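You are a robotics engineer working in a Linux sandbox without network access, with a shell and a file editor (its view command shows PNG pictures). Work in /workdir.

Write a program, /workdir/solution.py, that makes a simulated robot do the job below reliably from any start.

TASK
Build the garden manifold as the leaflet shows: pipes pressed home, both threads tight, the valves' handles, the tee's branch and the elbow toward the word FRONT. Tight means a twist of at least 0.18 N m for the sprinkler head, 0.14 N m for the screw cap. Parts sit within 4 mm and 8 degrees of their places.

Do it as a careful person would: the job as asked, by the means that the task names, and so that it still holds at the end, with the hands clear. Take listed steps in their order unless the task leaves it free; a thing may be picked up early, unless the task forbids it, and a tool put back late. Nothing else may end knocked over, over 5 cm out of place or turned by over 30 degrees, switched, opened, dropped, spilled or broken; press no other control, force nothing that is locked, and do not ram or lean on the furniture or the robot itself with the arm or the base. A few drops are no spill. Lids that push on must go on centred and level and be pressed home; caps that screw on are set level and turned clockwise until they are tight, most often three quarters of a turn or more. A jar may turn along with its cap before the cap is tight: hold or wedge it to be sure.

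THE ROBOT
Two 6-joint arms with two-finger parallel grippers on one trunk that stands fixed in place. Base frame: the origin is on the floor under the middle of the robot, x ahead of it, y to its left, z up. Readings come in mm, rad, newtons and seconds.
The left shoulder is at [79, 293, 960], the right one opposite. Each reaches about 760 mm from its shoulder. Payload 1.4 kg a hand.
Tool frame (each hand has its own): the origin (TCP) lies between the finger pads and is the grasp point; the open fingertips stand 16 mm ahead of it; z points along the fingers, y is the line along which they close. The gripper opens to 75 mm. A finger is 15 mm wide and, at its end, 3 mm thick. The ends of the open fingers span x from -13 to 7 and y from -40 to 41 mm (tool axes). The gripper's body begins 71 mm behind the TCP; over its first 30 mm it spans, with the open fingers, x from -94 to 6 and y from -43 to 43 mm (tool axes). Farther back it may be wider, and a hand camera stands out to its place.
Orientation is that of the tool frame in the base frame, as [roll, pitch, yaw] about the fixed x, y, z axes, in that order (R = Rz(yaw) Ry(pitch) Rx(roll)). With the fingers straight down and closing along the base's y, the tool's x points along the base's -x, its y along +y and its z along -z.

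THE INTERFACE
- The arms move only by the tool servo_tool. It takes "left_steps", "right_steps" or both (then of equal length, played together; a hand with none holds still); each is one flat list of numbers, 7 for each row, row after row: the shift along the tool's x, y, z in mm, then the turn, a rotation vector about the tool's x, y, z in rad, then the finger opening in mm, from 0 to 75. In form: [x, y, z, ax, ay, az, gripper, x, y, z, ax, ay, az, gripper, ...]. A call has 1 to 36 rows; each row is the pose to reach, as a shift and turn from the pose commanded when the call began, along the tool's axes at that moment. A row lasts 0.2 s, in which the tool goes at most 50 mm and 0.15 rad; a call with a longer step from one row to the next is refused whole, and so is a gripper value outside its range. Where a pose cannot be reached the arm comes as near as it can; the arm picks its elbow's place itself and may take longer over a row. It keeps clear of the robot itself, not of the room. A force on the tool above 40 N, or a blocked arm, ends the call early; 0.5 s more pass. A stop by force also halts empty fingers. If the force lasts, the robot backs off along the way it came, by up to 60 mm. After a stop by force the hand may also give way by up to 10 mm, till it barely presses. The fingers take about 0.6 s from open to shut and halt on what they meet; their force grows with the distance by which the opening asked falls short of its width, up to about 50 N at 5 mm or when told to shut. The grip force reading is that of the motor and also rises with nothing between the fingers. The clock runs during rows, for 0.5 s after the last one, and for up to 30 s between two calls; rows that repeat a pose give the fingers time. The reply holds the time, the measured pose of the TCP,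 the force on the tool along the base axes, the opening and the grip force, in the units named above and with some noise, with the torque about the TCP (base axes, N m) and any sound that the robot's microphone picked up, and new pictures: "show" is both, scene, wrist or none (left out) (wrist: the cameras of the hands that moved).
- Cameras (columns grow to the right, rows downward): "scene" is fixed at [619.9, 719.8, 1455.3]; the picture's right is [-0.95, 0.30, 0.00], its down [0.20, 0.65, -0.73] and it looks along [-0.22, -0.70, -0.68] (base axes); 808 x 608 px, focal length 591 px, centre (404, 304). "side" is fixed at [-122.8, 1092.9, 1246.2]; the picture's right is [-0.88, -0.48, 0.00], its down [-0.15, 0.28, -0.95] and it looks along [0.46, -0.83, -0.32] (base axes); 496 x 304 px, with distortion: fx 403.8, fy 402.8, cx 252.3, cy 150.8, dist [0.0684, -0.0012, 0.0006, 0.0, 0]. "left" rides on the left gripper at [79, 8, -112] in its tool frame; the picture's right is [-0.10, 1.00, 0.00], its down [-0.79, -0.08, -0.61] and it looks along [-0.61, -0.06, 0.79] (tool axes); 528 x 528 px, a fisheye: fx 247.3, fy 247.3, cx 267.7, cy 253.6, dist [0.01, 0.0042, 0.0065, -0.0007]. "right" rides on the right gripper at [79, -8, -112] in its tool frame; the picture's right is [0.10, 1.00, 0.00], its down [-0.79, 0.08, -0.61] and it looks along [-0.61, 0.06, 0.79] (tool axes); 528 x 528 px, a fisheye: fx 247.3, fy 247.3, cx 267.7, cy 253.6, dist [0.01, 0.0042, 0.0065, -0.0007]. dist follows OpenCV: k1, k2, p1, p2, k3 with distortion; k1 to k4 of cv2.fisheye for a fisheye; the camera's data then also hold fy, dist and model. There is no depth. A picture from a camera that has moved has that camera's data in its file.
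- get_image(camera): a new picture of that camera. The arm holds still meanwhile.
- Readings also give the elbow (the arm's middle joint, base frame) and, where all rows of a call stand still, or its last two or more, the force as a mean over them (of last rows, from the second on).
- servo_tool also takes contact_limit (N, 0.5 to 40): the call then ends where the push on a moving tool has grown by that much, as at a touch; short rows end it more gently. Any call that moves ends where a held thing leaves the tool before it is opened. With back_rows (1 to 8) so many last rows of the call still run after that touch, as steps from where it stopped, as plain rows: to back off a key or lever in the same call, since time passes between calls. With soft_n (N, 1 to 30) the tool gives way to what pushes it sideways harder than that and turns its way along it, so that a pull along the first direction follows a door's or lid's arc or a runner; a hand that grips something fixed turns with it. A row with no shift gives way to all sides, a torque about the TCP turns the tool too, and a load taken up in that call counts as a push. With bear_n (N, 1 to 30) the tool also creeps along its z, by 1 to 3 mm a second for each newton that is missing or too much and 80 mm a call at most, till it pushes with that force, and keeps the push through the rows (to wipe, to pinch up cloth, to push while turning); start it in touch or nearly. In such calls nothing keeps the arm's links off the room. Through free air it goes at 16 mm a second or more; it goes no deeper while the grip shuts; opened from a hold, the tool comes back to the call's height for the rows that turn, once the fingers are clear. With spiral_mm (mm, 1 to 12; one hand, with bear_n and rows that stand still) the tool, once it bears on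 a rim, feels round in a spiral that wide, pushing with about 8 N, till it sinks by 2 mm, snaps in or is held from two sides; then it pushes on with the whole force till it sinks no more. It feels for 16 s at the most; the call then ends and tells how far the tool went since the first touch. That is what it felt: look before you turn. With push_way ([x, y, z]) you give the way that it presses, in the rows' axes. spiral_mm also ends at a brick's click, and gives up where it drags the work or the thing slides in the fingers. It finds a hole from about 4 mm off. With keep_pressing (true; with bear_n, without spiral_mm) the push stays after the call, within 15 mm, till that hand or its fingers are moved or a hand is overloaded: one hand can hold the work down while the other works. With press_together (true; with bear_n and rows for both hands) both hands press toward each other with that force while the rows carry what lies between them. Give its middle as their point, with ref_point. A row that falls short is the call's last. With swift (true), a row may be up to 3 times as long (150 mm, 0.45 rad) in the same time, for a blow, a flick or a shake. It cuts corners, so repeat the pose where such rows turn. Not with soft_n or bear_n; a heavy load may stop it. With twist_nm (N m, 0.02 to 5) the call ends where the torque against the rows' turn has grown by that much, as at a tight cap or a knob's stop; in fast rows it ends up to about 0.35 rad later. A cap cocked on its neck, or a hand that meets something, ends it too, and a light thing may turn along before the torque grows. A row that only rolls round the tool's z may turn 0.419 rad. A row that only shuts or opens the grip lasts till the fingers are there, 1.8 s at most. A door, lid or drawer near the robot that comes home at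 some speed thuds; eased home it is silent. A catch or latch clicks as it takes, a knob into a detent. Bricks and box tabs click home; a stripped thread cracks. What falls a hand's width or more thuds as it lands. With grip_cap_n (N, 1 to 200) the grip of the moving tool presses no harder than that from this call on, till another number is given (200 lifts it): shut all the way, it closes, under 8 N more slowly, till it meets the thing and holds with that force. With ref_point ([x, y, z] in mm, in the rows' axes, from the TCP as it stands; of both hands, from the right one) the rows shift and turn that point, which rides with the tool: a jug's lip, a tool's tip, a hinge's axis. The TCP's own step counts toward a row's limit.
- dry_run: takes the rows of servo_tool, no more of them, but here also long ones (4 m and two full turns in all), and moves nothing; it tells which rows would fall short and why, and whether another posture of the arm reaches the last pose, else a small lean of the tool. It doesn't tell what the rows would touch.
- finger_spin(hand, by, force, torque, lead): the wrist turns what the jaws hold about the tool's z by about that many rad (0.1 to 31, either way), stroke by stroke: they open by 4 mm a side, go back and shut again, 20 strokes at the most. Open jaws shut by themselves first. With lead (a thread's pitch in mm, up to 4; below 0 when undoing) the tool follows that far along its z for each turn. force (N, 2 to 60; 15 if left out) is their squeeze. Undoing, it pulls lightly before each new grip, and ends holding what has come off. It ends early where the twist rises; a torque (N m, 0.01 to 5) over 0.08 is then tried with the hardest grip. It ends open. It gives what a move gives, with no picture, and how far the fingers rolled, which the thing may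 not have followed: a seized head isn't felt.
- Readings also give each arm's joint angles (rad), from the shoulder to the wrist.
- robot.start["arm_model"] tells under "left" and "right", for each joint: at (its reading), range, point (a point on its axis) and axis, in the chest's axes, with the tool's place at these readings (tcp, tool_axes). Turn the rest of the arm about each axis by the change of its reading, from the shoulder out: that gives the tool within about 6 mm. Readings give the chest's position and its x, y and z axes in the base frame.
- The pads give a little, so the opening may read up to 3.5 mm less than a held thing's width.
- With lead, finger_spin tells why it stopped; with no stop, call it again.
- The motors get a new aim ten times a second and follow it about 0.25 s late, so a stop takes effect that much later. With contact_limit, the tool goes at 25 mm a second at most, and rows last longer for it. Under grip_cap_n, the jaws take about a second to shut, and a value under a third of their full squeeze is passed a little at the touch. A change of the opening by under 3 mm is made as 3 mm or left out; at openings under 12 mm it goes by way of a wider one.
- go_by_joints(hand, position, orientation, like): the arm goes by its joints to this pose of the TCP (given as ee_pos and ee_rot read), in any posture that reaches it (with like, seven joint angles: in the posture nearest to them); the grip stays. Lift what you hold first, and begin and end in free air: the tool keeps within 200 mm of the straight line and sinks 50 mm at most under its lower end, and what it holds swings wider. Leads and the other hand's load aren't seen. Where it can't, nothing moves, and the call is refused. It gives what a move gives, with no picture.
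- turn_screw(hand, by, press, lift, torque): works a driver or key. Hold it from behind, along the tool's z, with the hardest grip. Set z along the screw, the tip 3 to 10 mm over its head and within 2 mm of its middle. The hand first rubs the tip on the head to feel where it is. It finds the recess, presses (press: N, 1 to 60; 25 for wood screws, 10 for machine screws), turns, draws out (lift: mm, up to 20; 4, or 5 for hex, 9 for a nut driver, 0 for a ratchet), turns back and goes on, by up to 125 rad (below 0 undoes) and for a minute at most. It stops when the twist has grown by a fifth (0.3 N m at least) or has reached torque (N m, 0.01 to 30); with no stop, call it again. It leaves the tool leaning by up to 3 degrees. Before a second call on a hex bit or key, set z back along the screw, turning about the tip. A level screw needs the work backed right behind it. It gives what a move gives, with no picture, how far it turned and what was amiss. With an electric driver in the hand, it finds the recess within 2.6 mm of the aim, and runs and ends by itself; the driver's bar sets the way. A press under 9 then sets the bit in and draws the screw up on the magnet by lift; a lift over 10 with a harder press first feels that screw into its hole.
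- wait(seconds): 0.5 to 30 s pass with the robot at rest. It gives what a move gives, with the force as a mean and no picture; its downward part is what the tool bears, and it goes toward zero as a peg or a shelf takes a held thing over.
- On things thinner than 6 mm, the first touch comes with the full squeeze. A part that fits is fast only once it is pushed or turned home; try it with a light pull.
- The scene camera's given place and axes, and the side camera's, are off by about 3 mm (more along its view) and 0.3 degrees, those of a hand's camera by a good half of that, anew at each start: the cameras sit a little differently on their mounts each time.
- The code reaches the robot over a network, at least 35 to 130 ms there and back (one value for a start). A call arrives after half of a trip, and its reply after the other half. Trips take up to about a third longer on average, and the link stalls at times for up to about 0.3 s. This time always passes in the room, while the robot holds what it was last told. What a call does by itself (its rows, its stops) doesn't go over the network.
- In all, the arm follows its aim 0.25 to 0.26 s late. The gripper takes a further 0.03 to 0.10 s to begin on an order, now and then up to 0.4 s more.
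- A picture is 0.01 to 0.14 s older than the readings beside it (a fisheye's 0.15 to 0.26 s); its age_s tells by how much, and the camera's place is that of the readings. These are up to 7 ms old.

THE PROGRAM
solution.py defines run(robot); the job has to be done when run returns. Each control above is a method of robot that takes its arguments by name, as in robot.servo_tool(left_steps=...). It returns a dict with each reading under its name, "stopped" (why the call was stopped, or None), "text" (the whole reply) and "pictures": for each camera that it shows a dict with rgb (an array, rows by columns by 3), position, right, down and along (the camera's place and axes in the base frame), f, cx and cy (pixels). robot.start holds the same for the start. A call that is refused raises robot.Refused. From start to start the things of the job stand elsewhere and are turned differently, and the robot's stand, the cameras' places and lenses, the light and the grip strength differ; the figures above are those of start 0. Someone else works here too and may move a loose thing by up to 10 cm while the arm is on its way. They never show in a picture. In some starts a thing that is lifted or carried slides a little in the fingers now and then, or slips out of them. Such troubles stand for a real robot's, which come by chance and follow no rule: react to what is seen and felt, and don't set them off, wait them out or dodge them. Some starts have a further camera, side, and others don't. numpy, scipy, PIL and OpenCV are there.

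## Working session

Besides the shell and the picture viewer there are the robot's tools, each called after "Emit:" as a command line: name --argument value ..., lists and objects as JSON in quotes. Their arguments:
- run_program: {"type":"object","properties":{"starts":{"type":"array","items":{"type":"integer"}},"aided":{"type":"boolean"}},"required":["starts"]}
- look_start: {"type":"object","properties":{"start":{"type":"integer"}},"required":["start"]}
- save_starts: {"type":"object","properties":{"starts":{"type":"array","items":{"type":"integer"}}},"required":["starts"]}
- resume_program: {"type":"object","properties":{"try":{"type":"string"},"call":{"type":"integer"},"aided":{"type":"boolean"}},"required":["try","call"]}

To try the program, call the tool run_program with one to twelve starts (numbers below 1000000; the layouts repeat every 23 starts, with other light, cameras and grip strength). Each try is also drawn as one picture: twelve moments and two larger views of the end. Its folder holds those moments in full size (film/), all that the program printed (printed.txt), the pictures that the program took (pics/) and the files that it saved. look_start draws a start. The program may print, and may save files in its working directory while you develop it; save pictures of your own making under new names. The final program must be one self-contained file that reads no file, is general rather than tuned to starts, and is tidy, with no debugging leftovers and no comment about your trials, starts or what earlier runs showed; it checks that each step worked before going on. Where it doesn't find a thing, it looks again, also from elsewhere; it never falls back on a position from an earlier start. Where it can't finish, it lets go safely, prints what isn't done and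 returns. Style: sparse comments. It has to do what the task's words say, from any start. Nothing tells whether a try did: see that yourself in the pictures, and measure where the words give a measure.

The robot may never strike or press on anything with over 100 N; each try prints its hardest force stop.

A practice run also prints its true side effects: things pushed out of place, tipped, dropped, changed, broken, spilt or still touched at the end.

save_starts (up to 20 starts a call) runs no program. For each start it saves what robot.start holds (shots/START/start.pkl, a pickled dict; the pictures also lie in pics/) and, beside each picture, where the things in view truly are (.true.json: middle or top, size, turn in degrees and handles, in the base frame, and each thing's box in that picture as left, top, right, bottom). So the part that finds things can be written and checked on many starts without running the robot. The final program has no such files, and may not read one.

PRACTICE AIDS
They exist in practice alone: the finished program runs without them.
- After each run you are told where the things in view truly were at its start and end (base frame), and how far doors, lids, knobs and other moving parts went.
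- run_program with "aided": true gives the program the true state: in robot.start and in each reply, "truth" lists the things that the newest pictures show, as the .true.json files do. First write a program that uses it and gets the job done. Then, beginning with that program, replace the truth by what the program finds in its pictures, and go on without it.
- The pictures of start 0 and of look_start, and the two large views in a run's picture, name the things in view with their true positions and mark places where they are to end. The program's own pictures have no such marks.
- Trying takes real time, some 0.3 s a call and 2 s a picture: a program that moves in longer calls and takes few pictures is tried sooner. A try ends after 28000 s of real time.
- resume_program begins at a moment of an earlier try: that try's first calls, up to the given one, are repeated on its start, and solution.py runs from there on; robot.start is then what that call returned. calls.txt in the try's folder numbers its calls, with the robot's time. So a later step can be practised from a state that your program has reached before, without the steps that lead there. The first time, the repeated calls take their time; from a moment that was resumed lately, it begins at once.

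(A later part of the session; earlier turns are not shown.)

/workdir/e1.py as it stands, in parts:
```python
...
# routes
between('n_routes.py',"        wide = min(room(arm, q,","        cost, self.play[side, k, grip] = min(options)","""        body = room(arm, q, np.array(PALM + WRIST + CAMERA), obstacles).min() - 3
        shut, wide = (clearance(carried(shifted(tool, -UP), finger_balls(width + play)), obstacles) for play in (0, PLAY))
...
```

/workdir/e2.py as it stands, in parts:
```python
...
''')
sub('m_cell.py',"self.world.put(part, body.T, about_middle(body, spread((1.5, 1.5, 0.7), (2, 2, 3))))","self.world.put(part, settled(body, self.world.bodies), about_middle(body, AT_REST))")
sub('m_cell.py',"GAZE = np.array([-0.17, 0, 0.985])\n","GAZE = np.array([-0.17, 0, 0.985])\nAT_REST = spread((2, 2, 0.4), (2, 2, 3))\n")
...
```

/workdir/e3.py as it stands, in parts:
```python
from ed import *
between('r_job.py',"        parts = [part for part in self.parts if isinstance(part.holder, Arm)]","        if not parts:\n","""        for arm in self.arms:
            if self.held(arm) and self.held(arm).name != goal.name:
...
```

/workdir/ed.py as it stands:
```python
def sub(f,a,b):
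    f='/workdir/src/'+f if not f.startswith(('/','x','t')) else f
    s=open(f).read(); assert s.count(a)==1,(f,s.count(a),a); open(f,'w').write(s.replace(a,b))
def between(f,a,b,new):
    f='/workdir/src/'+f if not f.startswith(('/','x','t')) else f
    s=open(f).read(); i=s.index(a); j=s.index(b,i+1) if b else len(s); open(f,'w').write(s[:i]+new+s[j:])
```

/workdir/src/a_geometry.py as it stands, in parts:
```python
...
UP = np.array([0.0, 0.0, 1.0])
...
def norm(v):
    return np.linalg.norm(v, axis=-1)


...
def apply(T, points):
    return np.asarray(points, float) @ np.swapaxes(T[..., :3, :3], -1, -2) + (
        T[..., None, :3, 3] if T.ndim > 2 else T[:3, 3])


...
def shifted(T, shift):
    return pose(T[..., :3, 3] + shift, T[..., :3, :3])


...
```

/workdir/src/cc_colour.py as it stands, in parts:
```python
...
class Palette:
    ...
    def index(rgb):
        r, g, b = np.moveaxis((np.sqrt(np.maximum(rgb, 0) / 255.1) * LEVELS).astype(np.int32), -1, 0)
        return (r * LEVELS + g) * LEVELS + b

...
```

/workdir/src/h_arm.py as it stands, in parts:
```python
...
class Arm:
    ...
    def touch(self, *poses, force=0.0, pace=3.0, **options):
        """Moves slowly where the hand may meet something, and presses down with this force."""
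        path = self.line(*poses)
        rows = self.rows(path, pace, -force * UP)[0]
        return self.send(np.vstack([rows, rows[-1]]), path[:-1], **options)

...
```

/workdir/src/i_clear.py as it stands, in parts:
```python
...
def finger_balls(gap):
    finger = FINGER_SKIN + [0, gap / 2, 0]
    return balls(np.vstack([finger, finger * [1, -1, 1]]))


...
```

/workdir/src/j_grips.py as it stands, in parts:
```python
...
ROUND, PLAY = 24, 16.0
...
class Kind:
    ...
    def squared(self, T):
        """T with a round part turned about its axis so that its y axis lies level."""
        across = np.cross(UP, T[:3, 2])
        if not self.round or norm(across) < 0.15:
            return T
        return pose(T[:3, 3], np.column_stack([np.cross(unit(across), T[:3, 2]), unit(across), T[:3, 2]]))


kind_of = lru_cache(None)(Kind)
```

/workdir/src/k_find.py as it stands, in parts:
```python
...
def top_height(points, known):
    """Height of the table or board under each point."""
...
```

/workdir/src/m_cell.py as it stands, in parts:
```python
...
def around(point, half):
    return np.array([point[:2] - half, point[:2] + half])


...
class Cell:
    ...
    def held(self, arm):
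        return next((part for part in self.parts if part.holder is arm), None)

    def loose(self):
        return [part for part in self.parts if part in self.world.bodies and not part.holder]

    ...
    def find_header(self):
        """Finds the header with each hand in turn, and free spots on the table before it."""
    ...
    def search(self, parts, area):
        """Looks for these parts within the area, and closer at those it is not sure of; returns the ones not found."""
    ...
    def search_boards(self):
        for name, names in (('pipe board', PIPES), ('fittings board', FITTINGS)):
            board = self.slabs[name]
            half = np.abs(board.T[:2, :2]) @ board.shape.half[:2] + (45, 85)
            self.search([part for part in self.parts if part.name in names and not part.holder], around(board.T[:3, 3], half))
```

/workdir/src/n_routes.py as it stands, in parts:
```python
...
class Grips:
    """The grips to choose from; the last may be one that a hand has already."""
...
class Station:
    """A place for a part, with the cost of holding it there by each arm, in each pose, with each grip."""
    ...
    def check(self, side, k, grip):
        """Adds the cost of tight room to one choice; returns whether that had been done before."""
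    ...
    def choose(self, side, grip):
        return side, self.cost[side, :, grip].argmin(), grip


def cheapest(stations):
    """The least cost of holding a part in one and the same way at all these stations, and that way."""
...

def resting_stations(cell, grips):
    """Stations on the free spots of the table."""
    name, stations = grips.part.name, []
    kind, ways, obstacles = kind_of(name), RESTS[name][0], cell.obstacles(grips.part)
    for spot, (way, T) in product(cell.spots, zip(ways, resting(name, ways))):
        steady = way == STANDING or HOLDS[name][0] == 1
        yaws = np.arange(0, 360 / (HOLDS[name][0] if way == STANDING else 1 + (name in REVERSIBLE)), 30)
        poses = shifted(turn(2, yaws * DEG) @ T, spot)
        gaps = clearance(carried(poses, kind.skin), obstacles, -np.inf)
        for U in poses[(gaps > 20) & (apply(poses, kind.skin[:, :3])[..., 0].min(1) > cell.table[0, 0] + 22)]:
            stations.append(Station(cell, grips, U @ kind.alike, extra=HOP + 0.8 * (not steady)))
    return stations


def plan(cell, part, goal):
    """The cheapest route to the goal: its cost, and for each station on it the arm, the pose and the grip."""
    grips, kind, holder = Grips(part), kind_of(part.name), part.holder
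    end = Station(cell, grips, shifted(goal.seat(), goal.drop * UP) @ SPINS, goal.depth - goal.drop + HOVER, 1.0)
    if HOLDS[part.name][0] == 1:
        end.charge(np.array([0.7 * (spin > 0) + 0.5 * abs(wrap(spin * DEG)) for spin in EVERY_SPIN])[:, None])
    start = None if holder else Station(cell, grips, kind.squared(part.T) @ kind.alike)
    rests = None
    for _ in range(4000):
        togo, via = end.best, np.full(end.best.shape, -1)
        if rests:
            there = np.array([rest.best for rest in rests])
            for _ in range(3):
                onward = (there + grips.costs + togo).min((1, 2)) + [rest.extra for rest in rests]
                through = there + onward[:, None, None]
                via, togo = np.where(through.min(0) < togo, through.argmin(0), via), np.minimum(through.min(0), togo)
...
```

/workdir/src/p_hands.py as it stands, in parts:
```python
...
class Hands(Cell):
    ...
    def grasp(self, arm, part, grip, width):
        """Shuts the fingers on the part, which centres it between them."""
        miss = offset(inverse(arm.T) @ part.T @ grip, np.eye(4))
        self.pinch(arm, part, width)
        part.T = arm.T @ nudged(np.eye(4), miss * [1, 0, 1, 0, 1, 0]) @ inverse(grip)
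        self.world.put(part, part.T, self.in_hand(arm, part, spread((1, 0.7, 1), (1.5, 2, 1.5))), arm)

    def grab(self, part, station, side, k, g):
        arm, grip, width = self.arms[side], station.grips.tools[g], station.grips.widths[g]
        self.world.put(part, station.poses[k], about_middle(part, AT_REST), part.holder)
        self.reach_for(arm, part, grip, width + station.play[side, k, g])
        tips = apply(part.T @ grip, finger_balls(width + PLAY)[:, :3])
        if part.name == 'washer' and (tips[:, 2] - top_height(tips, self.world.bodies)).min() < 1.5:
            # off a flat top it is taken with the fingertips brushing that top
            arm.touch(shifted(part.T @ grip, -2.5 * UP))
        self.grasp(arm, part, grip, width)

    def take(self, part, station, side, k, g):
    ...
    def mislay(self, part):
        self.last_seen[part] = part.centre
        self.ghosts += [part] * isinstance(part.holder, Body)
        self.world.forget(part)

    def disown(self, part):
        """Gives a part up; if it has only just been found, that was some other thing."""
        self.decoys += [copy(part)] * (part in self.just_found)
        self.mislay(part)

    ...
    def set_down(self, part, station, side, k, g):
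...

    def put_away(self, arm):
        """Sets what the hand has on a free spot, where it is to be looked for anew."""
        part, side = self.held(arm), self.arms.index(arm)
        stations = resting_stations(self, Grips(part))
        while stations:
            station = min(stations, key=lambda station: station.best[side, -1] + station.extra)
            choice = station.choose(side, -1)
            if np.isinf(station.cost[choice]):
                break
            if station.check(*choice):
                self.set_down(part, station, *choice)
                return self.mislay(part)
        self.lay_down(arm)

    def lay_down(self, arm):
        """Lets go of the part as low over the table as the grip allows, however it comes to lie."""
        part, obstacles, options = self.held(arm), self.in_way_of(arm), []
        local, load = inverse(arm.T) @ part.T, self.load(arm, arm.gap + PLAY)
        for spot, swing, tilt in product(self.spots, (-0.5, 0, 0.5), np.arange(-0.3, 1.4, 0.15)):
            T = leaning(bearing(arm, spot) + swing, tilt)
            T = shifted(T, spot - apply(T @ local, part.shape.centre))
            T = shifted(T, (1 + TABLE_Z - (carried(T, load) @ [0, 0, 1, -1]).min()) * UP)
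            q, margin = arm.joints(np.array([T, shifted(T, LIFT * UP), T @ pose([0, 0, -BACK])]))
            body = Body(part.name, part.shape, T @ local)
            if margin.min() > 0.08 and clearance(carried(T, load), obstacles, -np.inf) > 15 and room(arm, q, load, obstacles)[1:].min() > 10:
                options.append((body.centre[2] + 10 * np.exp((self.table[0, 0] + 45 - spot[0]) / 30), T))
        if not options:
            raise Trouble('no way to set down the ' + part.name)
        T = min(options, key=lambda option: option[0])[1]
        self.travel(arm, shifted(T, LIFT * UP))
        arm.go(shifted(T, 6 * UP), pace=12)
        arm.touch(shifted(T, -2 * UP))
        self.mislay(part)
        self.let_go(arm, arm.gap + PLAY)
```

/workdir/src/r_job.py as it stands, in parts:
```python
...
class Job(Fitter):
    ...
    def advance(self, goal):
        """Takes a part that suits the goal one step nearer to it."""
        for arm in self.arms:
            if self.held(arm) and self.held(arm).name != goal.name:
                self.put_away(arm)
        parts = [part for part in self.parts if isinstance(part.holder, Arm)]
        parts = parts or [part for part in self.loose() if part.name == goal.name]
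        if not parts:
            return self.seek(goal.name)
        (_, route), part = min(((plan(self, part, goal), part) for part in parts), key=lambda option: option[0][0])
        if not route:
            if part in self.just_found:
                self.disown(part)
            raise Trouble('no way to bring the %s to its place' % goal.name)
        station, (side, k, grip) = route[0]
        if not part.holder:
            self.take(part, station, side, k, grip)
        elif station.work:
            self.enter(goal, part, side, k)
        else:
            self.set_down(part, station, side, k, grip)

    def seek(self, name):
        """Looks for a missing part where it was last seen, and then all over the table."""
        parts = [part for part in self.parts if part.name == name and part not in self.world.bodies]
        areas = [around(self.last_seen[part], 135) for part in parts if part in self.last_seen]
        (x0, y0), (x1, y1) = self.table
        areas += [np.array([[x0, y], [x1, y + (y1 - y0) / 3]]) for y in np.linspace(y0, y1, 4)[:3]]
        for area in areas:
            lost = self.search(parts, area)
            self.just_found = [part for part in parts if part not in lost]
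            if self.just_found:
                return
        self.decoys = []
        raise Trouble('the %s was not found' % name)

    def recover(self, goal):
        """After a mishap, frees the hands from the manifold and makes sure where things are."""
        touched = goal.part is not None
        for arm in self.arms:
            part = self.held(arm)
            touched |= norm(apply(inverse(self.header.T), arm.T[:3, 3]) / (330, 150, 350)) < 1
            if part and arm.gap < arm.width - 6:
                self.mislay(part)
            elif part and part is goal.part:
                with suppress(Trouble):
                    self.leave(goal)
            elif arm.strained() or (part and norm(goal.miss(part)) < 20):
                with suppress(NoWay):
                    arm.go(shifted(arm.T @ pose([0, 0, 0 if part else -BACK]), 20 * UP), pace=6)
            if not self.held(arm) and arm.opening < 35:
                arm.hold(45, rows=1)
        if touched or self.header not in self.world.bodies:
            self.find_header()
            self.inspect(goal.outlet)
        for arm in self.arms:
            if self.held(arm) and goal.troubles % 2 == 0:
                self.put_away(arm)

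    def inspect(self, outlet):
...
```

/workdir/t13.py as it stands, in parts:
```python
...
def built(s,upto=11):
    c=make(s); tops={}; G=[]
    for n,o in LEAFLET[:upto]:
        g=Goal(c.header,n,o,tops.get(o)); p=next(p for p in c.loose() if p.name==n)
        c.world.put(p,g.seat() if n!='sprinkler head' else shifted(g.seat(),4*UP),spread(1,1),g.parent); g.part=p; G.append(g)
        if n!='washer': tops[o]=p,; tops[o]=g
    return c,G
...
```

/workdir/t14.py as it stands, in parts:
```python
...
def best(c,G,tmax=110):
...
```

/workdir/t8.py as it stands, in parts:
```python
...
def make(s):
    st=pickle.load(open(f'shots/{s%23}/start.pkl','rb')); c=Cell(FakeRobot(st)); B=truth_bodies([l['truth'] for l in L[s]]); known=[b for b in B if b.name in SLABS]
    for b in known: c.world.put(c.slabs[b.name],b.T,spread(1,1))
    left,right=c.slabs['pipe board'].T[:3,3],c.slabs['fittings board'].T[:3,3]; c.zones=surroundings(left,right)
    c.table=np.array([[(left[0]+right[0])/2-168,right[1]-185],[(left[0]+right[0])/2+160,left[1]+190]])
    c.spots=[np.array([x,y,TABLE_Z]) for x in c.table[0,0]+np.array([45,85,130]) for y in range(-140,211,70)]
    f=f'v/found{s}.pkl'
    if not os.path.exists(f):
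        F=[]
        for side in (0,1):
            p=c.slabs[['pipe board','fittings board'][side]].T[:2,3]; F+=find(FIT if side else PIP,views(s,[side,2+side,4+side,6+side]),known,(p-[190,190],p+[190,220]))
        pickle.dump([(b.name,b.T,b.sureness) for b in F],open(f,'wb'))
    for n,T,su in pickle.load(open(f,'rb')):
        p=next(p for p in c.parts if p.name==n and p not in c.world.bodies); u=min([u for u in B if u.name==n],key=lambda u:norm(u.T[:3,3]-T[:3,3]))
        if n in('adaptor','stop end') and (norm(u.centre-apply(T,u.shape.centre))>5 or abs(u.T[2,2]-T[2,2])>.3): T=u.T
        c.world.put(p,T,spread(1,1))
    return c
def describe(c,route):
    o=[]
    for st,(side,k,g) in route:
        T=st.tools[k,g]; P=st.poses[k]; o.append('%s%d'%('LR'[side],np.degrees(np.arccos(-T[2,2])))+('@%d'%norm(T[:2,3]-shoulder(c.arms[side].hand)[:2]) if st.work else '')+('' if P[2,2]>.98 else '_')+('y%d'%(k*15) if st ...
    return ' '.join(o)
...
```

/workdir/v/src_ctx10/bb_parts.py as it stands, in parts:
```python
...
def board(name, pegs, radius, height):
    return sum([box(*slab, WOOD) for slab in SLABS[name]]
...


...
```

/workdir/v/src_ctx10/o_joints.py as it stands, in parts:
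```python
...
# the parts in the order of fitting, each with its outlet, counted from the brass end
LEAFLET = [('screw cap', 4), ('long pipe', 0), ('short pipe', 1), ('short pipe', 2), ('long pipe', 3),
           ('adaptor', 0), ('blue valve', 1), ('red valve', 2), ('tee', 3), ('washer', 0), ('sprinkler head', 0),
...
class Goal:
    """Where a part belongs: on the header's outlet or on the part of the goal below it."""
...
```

```bash
cd /workdir && export OMP_NUM_THREADS=1 OPENBLAS_NUM_THREADS=1; python - <<'E'
from ed import *
sub('t8.py',"if n in('adaptor','stop end') and","if n=='washer' or n in('adaptor','stop end') and")
sub('o_joints.py',"('long pipe', 0), ('short pipe', 1), ('short pipe', 2), ('long pipe', 3),","('long pipe', 0), ('long pipe', 3), ('short pipe', 1), ('short pipe', 2),")
between('p_hands.py',"        tips = apply(part.T @ grip, finger_balls(width + PLAY)[:, :3])","        self.grasp(arm, part, grip, width)",'''        if part.name == 'washer' and self.headway(arm) < 6:
            # it is so thin that its height is felt, by the fingertips on the top below it
            arm.touch(shifted(part.T @ grip, (arm.T[2, 3] - (part.T @ grip)[2, 3] - self.headway(arm) - 2.5) * UP))
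            part.T = shifted(part.T, min(self.headway(arm), 1) * UP)
''')
sub('p_hands.py',"    def grab(self, part, station, side, k, g):",'''    def headway(self, arm):
        """Height of the fingers over the table or board under them."""
        tips = apply(arm.T, finger_balls(arm.gap)[:, :3])
        return (tips[:, 2] - top_height(tips, self.world.bodies)).min()

    def grab(self, part, station, side, k, g):''')
between('p_hands.py',"    def put_away(self, arm):","    def lay_down(",'''    def put_away(self, arm):
        """Sets what the hand has on a free spot, and looks for it there anew."""
        part, side = self.held(arm), self.arms.index(arm)
        stations = resting_stations(self, Grips(part))
        while part.holder:
            station = min(stations, key=lambda station: station.best[side, -1] + station.extra, default=None)
            if station is None or np.isinf(station.best[side, -1]):
                self.lay_down(arm)
            elif station.check(*station.choose(side, -1)):
                self.set_down(part, station, *station.choose(side, -1))
        self.mislay(part)
        self.search([part], around(part.centre, 60))

''')
sub('r_job.py','''            if part in self.just_found:
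                self.disown(part)
''','''            if part in self.just_found:
                self.disown(part)
            elif not part.holder and self.make_room(part):
                return
''')
sub('r_job.py','''    def seek(self, name):''','''    def make_room(self, part):
        """Takes away a neighbour that may be in the way of taking this part."""
        for other in sorted(self.loose(), key=lambda other: norm(other.centre - part.centre))[1:]:
            if norm(other.centre - part.centre) < 130:
                start = start_station(self, Grips(other))
                cost, choice = cheapest([start])
                if np.isfinite(cost):
                    self.take(other, start, *choice)
                    return True

    def seek(self, name):''')
sub('n_routes.py','''def resting_stations(cell, grips):''','''def start_station(cell, grips):
    kind = kind_of(grips.part.name)
    return Station(cell, grips, kind.squared(grips.part.T) @ kind.alike)


def resting_stations(cell, grips):''')
sub('n_routes.py','''    grips, kind, holder = Grips(part), kind_of(part.name), part.holder
''','''    grips, holder = Grips(part), part.holder
''')
sub('n_routes.py','Station(cell, grips, kind.squared(part.T) @ kind.alike)\n    rests','start_station(cell, grips)\n    rests')
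sub('r_job.py','''        self.find_header()

    def open_goals''','''        self.find_header()
        for name in sorted({part.name for part in self.parts if part not in self.world.bodies}):
            with suppress(Trouble):
                self.seek(name)

    def open_goals''')
sub('m_cell.py','''            self.search([part for part in self.parts if part.name in names and not part.holder], around(board.T[:3, 3], half))''',
'''            lost = self.search([part for part in self.parts if part.name in names], around(board.T[:3, 3], half))
            self.last_seen.update(dict.fromkeys(lost, board.centre))''')
E
cat > t42.py <<'E'
# profile of planning
from t13 import *
import cProfile,pstats
c,G=built(62,14); p=next(p for p in c.loose() if p.name=='elbow'); g=Goal(c.header,'elbow',2,G[12])
pr=cProfile.Profile(); pr.enable(); cost,route=plan(c,p,g); pr.disable(); print(cost,describe(c,route)); pstats.Stats(pr).sort_stats('cumtime').print_stats(12)
E
(timeout 500 python t8.py 46,49,57 2.5 > o1.txt 2>&1 & timeout 500 python t42.py 2>&1 | cut -c1-150 | tail -22; wait); cat o1.txt
```

```text
8.746014878329316 R20_ R22_ R30_ R59@593y240
         714743 function calls in 1.173 seconds

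   Ordered by: cumulative time
   List reduced from 177 to 12 due to restriction <12>

   ncalls  tottime  percall  cumtime  percall filename:lineno(function)
        1    0.012    0.012    1.173    1.173 /workdir/src/n_routes.py:138(plan)
        1    0.003    0.003    0.585    0.585 /workdir/src/n_routes.py:124(resting_stations)
      254    0.039    0.000    0.567    0.002 /workdir/src/n_routes.py:29(__init__)
      541    0.026    0.000    0.523    0.001 /workdir/src/h_arm.py:58(joints)
      357    0.143    0.000    0.467    0.001 /workdir/src/i_clear.py:38(clearance)
       60    0.003    0.000    0.442    0.007 /workdir/src/n_routes.py:54(check)
      574    0.007    0.000    0.409    0.001 /workdir/src/h_arm.py:51(errors)
      574    0.030    0.000    0.402    0.001 /workdir/src/h_arm.py:44(levers)
      198    0.002    0.000    0.164    0.001 /workdir/src/n_routes.py:69(<genexpr>)
      673    0.049    0.000    0.159    0.000 /workdir/src/e_kinematics.py:18(links)
     1419    0.085    0.000    0.127    0.000 /workdir/src/b_shapes.py:63(distances)


0 128s shor 6.4 L16_ L7_ L29_ L59@557; blue 3.6 R60 R59@662; wash 2.7 L45 L45@505; spri 3.9 R7 R7 L22 L22@507; hose 3.5 R7 R7 L30 L30@527; elbo 3.1 R53 R52@607; stop 5.7 R8_ R7_ R29_ R59@562
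3 107s shor 6.6 L2_ L0_ L29_ L59@533; adap 3.4 L46_ L67@477; blue 2.7 R53 R52@605; wash 3.6 L52 L52@473; spri 3.7 R7 R7 L14 L14@477
11 42s long 2.7 L44 L45@640; shor 3.9 L29_ L59@588; blue 2.9 R52 R52@639; wash 8.4 R7 R7 L22 L22@519; spri 5.4 R16_ R19_ L33_ L67@514; stub 2.9 L52 L52@634; hose 3.2 R52 R52@636
```

```bash
cd /workdir && ls && wc -l src/* && cat go.sh mk.sh lg.sh
```

```text
D.json
D1.json
armfit.py
calib.pkl
calib.py
calib1.pkl
cam.py
col1.py
col2.py
colours.npy
colours.pkl
dev.py
dv.py
dv2.py
e1.py
e2.py
e3.py
ed.py
exp_common.py
fric.npy
go.sh
harness.py
kin.py
leaf.py
lg.sh
mk.sh
models_dev.py
o1.txt
o2.txt
pics
pv.py
reg.pkl
reg.py
runs
sheet.py
shots
solution.py
src
start0
t1.py
t10.py
t11.py
t12.py
t13.py
t14.py
t15.py
t16.py
t17.py
t18.py
t19.py
t2.py
t20.py
t21.py
t22.py
t23.py
t24.py
t25.py
t26.py
t27.py
t28.py
t29.py
t3.py
t30.py
t31.py
t32.py
t33.py
t34.py
t35.py
t36.py
t37.py
t38.py
t39.py
t4.py
t40.py
t41.py
t42.py
t5.py
t6.py
t7.py
t8.py
t9.py
tr.py
trace.py
v
x1.py
x10.py
x2.py
x3.py
x4.py
x5.py
x6.py
x7.py
x8.py
x9.py
x_common.py
x_fric.py
x_fric2.py
x_survey.py
zoom.py
    87 src/a_geometry.py
   147 src/b_shapes.py
    90 src/bb_parts.py
    65 src/c_camera.py
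    80 src/cc_colour.py
    76 src/d_outline.py
    54 src/e_kinematics.py
    72 src/f_match.py
   133 src/g_world.py
   226 src/h_arm.py
    62 src/i_clear.py
    99 src/j_grips.py
   277 src/k_find.py
    65 src/l_paths.py
   247 src/m_cell.py
   168 src/n_routes.py
    50 src/o_joints.py
   184 src/p_hands.py
   270 src/q_fit.py
   167 src/r_job.py
  2619 total
#!/bin/bash
# go.sh [run call] [extra.py..]: traced solution.py, resumed if run and call are given
if [[ "$1" =~ ^[0-9] ]]; then echo "RESUME=('/workdir/runs/$1',$2)" > v/resume.py; shift 2; else echo "RESUME=()" > v/resume.py; fi
./mk.sh harness.py v/resume.py "$@" trace.py
#!/bin/bash
# mk.sh experiment.py : solution.py = src + experiment
cat src/*.py > solution.py; for f in "$@"; do echo >> solution.py; echo >> solution.py; cat $f >> solution.py; done
python -c "import ast;ast.parse(open('solution.py').read())"
#!/bin/bash
# lg.sh run from to [filter]: the log between two calls
awk -v a=$2 -v b=$3 '{ if (match($0,/^    [0-9]+[lr] /)) n=$1+0; if (n>=a && n<=b) print }' runs/$1/out.txt | grep -v "^      sure" | sed 's/^ *//' | grep -E "${4:-.}" | grep -vE "${5:-zzzz}" | cut -c1-175
```

```bash
cd /workdir && cat src/g_world.py src/h_arm.py
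```

```text
# ---------------------------------------------------------------- what is known of the room and the arms

BORNE_OUT = 0.17


class World:
    """A Kalman filter over the arms' errors and the poses of all things."""

    def __init__(self):
        self.x, self.P = np.zeros(0), np.zeros((0, 0))
        self.arms, self.bodies = {}, []

    def extend(self, mean, covariance):
        slots = len(self.x) + np.arange(len(mean))
        self.x, self.P = np.r_[self.x, mean], block_diag(self.P, covariance)
        return slots

    def put(self, body, T, covariance, holder=None):
        """Starts the body's estimate anew at T; it and the covariance are kept in the frame of any holder."""
        if body.slots is None:
            body.slots = self.extend(np.zeros(6), covariance)
        if body not in self.bodies:
            self.bodies.append(body)
        self.x[body.slots] = self.P[body.slots] = self.P[:, body.slots] = 0
        self.P[np.ix_(body.slots, body.slots)] = covariance
        body.holder, body.anchor, body.T = holder, inverse(holder.T) @ T if holder else T, T

    def doubt(self, body, covariance):
        self.P[np.ix_(body.slots, body.slots)] += covariance

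    def forget(self, body):
        if body in self.bodies:
            self.bodies.remove(body)
        body.holder = None

    def measure(self, body, T, frame, covariance):
        """Takes in that the body is at T, as judged from a frame with this sensitivity."""
        S = np.linalg.solve(about(body.T[:3, 3]), self.sensitivity(body) - frame)
        gain = self.P @ S.T @ np.linalg.inv(S @ self.P @ S.T + covariance)
        self.x, self.P = self.x + gain @ offset(T, body.T), self.P - gain @ S @ self.P
        self.refresh()

    def refresh(self):
        for arm in self.arms.values():
            arm.T = arm.true_pose(arm.q, arm.lash)
        for body in sorted(self.bodies, key=Body.storey):
            T = nudged(body.anchor, self.x[body.slots])
            body.T = body.holder.T @ T if body.holder else T

    def sensitivity(self, body):
        """The body's twist for each change of the state."""
        if isinstance(body.holder, Body):
            S = self.sensitivity(body.holder)
        else:
            S = body.holder.sensitivity() if body.holder else np.zeros((6, len(self.x)))
        if body.slots is not None:
            S[:, body.slots] = about(body.T[:3, 3]) @ (both_axes(body.holder.T) if body.holder else np.eye(6))
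        return S

    def observe(self, arm, view):
        """Fits the state to a picture; returns each body's support in it."""
        view.T, view.hands = arm.camera(), [other.hand_body(other is arm) for other in self.arms.values()]
        prior, wanted = self.x, [body for body in self.bodies if view.may_show(body)]
        fits = [self.fit(arm, view, wanted, prior, prior, 6.0)]
        if fits[0][0] < BORNE_OUT:
            fits += [self.fit(arm, view, wanted, prior, start, 3.0) for start in self.leaps(arm, view, wanted, prior)]
        share, x, covariance, support = max(fits, key=lambda fit: fit[0] + 0.07 * (fit is fits[0]))
        self.P = covariance if share > BORNE_OUT / 2 else (covariance + 3 * self.P) / 4
        self.assume(x, arm, view)
        return support

    def assume(self, x, arm, view):
        self.x = x
        self.refresh()
        view.T = arm.camera()
        for hand, other in zip(view.hands, self.arms.values()):
            hand.T = other.T

    def leaps(self, arm, view, wanted, prior):
        """States far from the prior that bring much of the outline onto edges."""
        self.assume(prior, arm, view)
        outline = Outline(view, wanted, self.bodies + view.hands)
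        if outline.length.sum() < 120:
            return []
        variances, axes = np.linalg.eigh(self.P)
        root, rows = axes * np.sqrt(np.maximum(variances, 0)), twist_rows(view, outline)[1]
        relative = np.array([self.sensitivity(body) - arm.sensitivity(camera=True) for body in self.bodies]) @ root
        moves, sizes, modes = np.linalg.svd((rows[:, None] @ relative[outline.owner])[:, 0], full_matrices=False)
        tries = np.random.default_rng(0).normal(0, 2.2, (4000, 4))
        edges = cv2.blur(cv2.dilate(np.float32(Matches(view, outline, 24).strength), np.ones((1, 7))), (7, 1))
        steps = np.int32(np.clip(2 * moves[:, :4] * sizes[:4] @ tries.T + edges.shape[1] / 2, 0, edges.shape[1] - 1))
        scores = outline.length @ np.take_along_axis(edges, steps, 1) - 0.5 * dot(tries, tries)
        return prior + tries[np.argsort(-scores)[:4]] @ modes[:4] @ root.T

    def fit(self, arm, view, wanted, prior, start, widest):
        """The share of the outlines that is borne out, the state, its covariance and each body's support."""
        self.assume(start, arm, view)
        among = self.bodies + view.hands
        wanted = wanted + [hand for hand in view.hands if hand.holder is arm and arm.gap > 60]
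        for stage, floor in enumerate((2.0, 1.3, 0.9)):
            outline = Outline(view, wanted, among) if stage != 1 else outline
            outline.keep((outline.inner != ROBOT) | (outline.pixels[:, 1] < 305))
            seen = [(body, outline.owner == among.index(body)) for body in wanted]
            relative = [self.sensitivity(body) - arm.sensitivity(camera=True) for body in wanted]
            rows, sigma = twist_rows(view, outline)[1], np.zeros(len(outline.owner))
            for (body, own_points), S in zip(seen, relative):
                sigma[own_points] = dot(rows[own_points] @ (S @ self.P @ S.T), rows[own_points])
            sigma = np.clip(np.sqrt(sigma) * 0.6 ** stage, floor, max(widest / 2 ** stage, 1.5))
            matches = Matches(view, outline, np.ceil(2 * sigma.max(initial=1.5)))
            for _ in range(3):
                pixels, rows = twist_rows(view, outline)
                way, trust = matches.residuals(pixels, sigma)
                weights = trust * outline.length / 3 / np.maximum(sigma, 1) ** 2
                H, g = np.zeros_like(self.P), np.zeros_like(self.x)
                for (body, own_points), S in zip(seen, relative):
                    J, A = rows[own_points], about(body.centre)
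                    information = J.T @ (J * weights[own_points, None])
                    blunt = np.linalg.inv(np.eye(6) + information @ A @ model_error(body, view) @ A.T)
                    H += S.T @ blunt @ information @ S
                    g += S.T @ blunt @ J.T @ (weights * way)[own_points]
                gain = np.linalg.solve(np.eye(len(g)) + self.P @ H, self.P)
                self.assume(prior + gain @ (g + H @ (self.x - prior)), arm, view)
        support = {body: matches.support(body) for body in wanted if body in self.bodies}
        shares, lengths = np.array([(BORNE_OUT, 20), *support.values()]).T
        return shares @ lengths / lengths.sum(), self.x, (gain + gain.T) / 2, support


def model_error(body, view):
    """A picture tells a thing's distance only by its width, which blur, glare and a squeeze falsify."""
    depth = np.r_[body.centre - view.eye, 0, 0, 0] * (0.8 if body.name == 'washer' else 0.25) / body.shape.half[:2].min()
    return spread(0.15, 0.25) + np.outer(depth, depth)


# ---------------------------------------------------------------- an arm

FLEX = 1 / 450
GIVE = 1 / np.array([80.0, 80, 80, 11, 11, 11]) + FLEX
BACKLASH = np.array([0.155, 0.03, 0.015, 0.005, 0.058, 0.03]) * DEG
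DRIFT = spread(0.35, 0.09)
OPEN, EXCESS_WEIGHT = 75.0, 1.2
# the forearm, the wrist and the camera, each in the frame of its link
LIMBS = {2: Shape(lathe([(0, FOREARM, 45, 45, ROBOT)], axis=unit((-60, 0, 245)))),
         3: Shape(lathe([(-100, 40, 42, 42, ROBOT)]) + lathe([(0, 102, 36, 36, ROBOT)], (0, 0, -70), (1, 0, 0))),
         6: Shape(box((-8, 105), (-26, 26), (-142, -90), ROBOT))}


def read_pose(reply, hand):
    return pose(reply[hand + '_ee_pos'], Rotation.from_euler('xyz', reply[hand + '_ee_rot']).as_matrix())


class Arm:
    """Takes and gives true poses; its errors are part of the world's state."""

    def __init__(self, robot, world, hand):
        self.robot, self.world, self.hand = robot, world, hand
        self.q = solve_joints(hand, read_pose(robot.start, hand))[0]
        self.command, self.lash = self.q.copy(), np.zeros(6)
        self.gap, self.opening = robot.start[hand + '_finger_gap'], OPEN
        self.mount = inverse(read_pose(robot.start, hand)) @ View(robot.start['pictures'][hand]).T
        self.palette = self.view = self.stopped = self.leant = self.width = None
        self.force = self.torque = np.zeros(3)
        self.unsure, self.sounds, self.support = np.ones(6), '', {}
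        # the joints' zero errors are taken to cancel at the tool where it points down
        down = solve_joints(hand, pose([380, 250 * SIDES[hand], 880]) @ FINGERS_DOWN)[0]
        tie = np.vstack([np.eye(6), -jacobian(hand, down)[:3]])
        zero = np.array([0.4, 0.7, 0.4, 3, 2.5, 3]) * DEG
        slots = world.extend(tie @ [0, 0.5 * DEG, 0, 0, 0, 0], tie * zero ** 2 @ tie.T + np.diag([0] * 6 + [16] * 3))
        self.zero, self.base = slots[:6], slots[6:]
        self.sag = world.extend(np.array([0, 1.5, 1, 1.7, 2.4, 0]) * DEG, np.diag(np.array([0, 1, 1, 0.5, 0.5, 0]) * DEG) ** 2)
        self.drift = world.extend(np.zeros(6), DRIFT)
        self.seat = world.extend(np.zeros(6), spread((1.3, 1.3, 2.3), 0.18))
        self.T = self.true_pose(self.q, self.lash)
        world.arms[hand] = self

    def levers(self, q):
        """The hand's lever about each joint, in metres."""
        frames = links(self.hand, q)
        mass = (frames[6] @ [-44, 0, -90, 1])[..., :3]
        return np.stack([dot(frame[..., :3, k], np.cross(mass - frame[..., :3, 3], -UP))
                         for frame, k in zip(frames, JOINT_AXES)], -1) / 1000

    def errors(self, q, lash):
        return self.world.x[self.zero] + self.world.x[self.sag] * self.levers(q) - BACKLASH * lash

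    def true_pose(self, q, lash):
        x = self.world.x
        return nudged(shifted(links(self.hand, q + self.errors(q, lash))[6], x[self.base]), x[self.drift])

    def joints(self, T):
        """Readings at which the tool truly is at T, and the margin to the arm's limits."""
        x = self.world.x
        undone = pose(T[..., :3, 3] - x[self.base] - x[self.drift[:3]],
                      Rotation.from_rotvec(-x[self.drift[3:]]).as_matrix() @ T[..., :3, :3])
        q, margin = solve_joints(self.hand, undone)
        q = q - self.errors(q - x[self.zero], 0)
        inside = np.minimum(np.minimum(q - JOINT_LOW, JOINT_HIGH - q).min(-1), q[..., 2] - FOREARM_BEND - 0.2)
        return q, np.minimum(margin + 0.03, inside)

    def camera(self, T=None):
        step = self.world.x[self.seat]
        return (self.T if T is None else T) @ self.mount @ nudged(np.eye(4), step)

    def sensitivity(self, camera=False):
        S, A = np.zeros((6, len(self.world.x))), about(self.T[:3, 3])
        J = A @ jacobian(self.hand, self.q + self.world.x[self.zero])
        S[:, self.zero], S[:, self.sag], S[:3, self.base], S[:, self.drift] = J, J * self.levers(self.q), np.eye(3), A
        if camera:
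            T = self.camera()
            S[:, self.seat] = about(T[:3, 3]) @ both_axes(T)
        return S

    def hand_body(self, own):
        return Body('hand', gripper(round(self.gap), own), self.T, self)

    def bulk(self, q, gap):
        """The arm as an obstacle to the other one."""
        frames = links(self.hand, q)[:6] + [self.true_pose(q, 0)]
        return [Body('arm', shape, frames[k]) for k, shape in [*LIMBS.items(), (6, gripper(round(gap)))]]

    def note(self, reply, passed=()):
        """Takes in the readings after a call that led through the joint angles passed."""
        q, world = solve_joints(self.hand, read_pose(reply, self.hand))[0], self.world
        path = np.diff(np.vstack([self.q, *passed, q]), axis=0)
        for step in path:
            self.lash = np.clip(self.lash + step / (0.1 * DEG), -1, 1)
        kept = np.exp(-(np.abs(path).sum(0) @ [500, 500, 400, 200, 150, 100]) / 80)
        world.x[self.drift] *= kept
        world.P[self.drift] *= kept
        world.P[:, self.drift] *= kept
        world.P[np.ix_(self.drift, self.drift)] += (1 - kept ** 2) * DRIFT
        self.q, self.gap = q, reply[self.hand + '_finger_gap']
        self.force = np.array(reply[self.hand + '_wrist_force'])
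        self.torque = np.array(reply[self.hand + '_wrist_torque'])
        world.refresh()

    def take_in(self, picture):
        view = View(picture)
        view.T = self.camera()
        view.palette = self.palette = self.palette or Palette(table_white(view))
        return view

    def friction(self, q):
        """How far each joint trails its command while it moves."""
        band = np.array([0.24, 0.06, 0.40, 0.32, 0.31, 0.31])
        band[1] += 1.6 * abs(self.levers(q)[1])
        return band * DEG

    def lead(self, q, force):
        """How far the command has to lead each joint for the tool to push with this force."""
        return GIVE * (jacobian(self.hand, q)[:3].T @ force) / 1000

    def flex(self, force):
        """How far the readings sink under a downward push while the tool stays."""
        return force * FLEX * norm(jacobian(self.hand, self.q)[2]) ** 2 / 1000

    def send(self, commands, passed=(), opening=None, look=False, **options):
        """Plays rows of commanded joint angles; returns whether the arm got through them."""
        opening = self.opening if opening is None else opening
        letting_go, self.opening = self.opening == 0 < opening, opening
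        rows, stride = [self.command], 2.9 if options.get('swift') else 1.0
        for command in commands:
            step = offset(*links(self.hand, np.array([command, rows[-1]]))[6])
            rows += list(np.linspace(rows[-1], command, int(max(norm(step[:3]) / 44, norm(step[3:]) / 0.13) / stride) + 2)[1:])
        chunks = np.array_split(rows[1:] + rows[-1:] * (2 if look else 0), len(rows) // 34 + 1)
        for chunk in chunks:
            steps = inverse(links(self.hand, self.command)[6]) @ links(self.hand, chunk)[6]
            rows = np.c_[steps[:, :3, 3], Rotation.from_matrix(steps[:, :3, :3]).as_rotvec(), [opening] * len(steps)]
            reply = self.robot.servo_tool(**{self.hand + '_steps': np.round(rows, 5).ravel().tolist()}, **options,
                                          **({'show': 'wrist'} if look and chunk is chunks[-1] else {}))
            self.command, self.stopped, self.leant = chunk[-1], reply['stopped'], 'leant on' in reply['text']
            self.sounds += ' ' + str(reply.get('heard', ''))
            short = any(float(mm) > 2 for mm in re.findall(r'short by ([\d.]+) mm', reply['text']))
            if self.stopped or short:
                break
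        self.note(reply, () if self.stopped else passed)
        if self.stopped or short or letting_go:
            self.command, self.unsure = self.q + EXCESS_WEIGHT * GIVE * self.levers(self.q), np.ones(6)
        if short and not self.stopped:
            raise NoWay('the %s arm has fallen short' % self.hand)
        if look and self.stopped:
            self.look()
        elif look:
            self.view = self.take_in(reply['pictures'][self.hand])
            self.support = self.world.observe(self, self.view)
        return not self.stopped

    def strained(self):
        return norm(self.force) > 11 or norm(self.torque) > 0.45 or self.leant

    def look(self):
        stopped = self.stopped
        self.hold(rows=1, look=True)
        self.stopped = stopped

    def rows(self, path, pace, force=np.zeros(3)):
        """Commands along a path of joint angles, ahead of it by the joints' friction and by a push."""
        rows, start = [], self.q
        way = np.clip((self.command - self.q - self.lead(self.q, force)) / self.friction(self.q), -1, 1)
        for end in path:
            step = offset(*links(self.hand, np.array([end, start]))[6])
            count = int(max(norm(step[:3]) / pace, max(norm(step[3:]), np.abs(end - start).max()) / 0.1)) + 1
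            ahead = np.sign(end - start)
            way = ahead + (way - ahead) * np.exp(-np.abs(end - start) / (0.1 * DEG))
            rows += list(np.linspace(start, end, count + 1)[1:] + self.friction(end) * way + self.lead(end, force))
            start = end
        return np.array(rows), way

    def follow(self, path, pace=30.0, **options):
        """Moves through free air along a path of joint angles."""
        before, (rows, way) = self.q, self.rows(path, pace)
        if not self.send(np.vstack([rows, rows[-1]]), path[:-1], **options):
            return False
        # the true command is not reported, so it is inferred from where the joints come to rest
        if norm(self.force) < 5:
            band = self.friction(self.q)
            moved = (np.abs(way) > 0.9) & ((self.q - before) * way > 0.15 * DEG)
            error = self.q + band * np.where(moved, way, np.clip((self.command - self.q) / band, -1.2, 1.2)) - self.command
            self.command = self.command + error * np.maximum(self.unsure, 0.3)
            self.unsure = np.where(moved, self.unsure / (1 + self.unsure), self.unsure)
        return True

    def line(self, *poses):
        """Joint angles along straight lines through the poses."""
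        points, start = [], self.T
        for T in poses:
            step = offset(T, start)
            count = int(max(norm(step[:3]) / 12, norm(step[3:]) / 0.09)) + 1
            points += [nudged(start, step * k / count) for k in range(1, count + 1)]
            start = T
        return self.joints(np.array(points))[0]

    def go(self, *poses, **options):
        return self.follow(self.line(*poses), **options)

    def touch(self, *poses, force=0.0, pace=3.0, **options):
        """Moves slowly where the hand may meet something, and presses down with this force."""
        path = self.line(*poses)
        rows = self.rows(path, pace, -force * UP)[0]
        return self.send(np.vstack([rows, rows[-1]]), path[:-1], **options)

    def relax(self):
        """Takes back any push, so that the hand does not spring when it lets go."""
        self.touch(self.T)
        for _ in range(3):
            if norm(self.force) > 6:
                self.command, self.unsure = self.q + self.lead(self.q, -0.6 * self.force), np.ones(6)
                self.touch(self.T)

    def pulse(self, q, force, stay=3):
        """Presses down for a moment from the joint angles q."""
        top, rest = (q + self.lead(q, -push * UP) for push in (force, 2))
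        count = max(4, int(norm(offset(*links(self.hand, np.array([top, q]))[6])[:3]) / 32) + 1)
        return self.send(np.vstack([np.linspace(self.command, top, count + 1)[1:], [top] * stay,
                                    np.linspace(top, rest, count + 1)[1:]]))

    def hold(self, opening=None, rows=2, **options):
        return self.send(np.array([self.command] * rows), opening=opening, **options)
```

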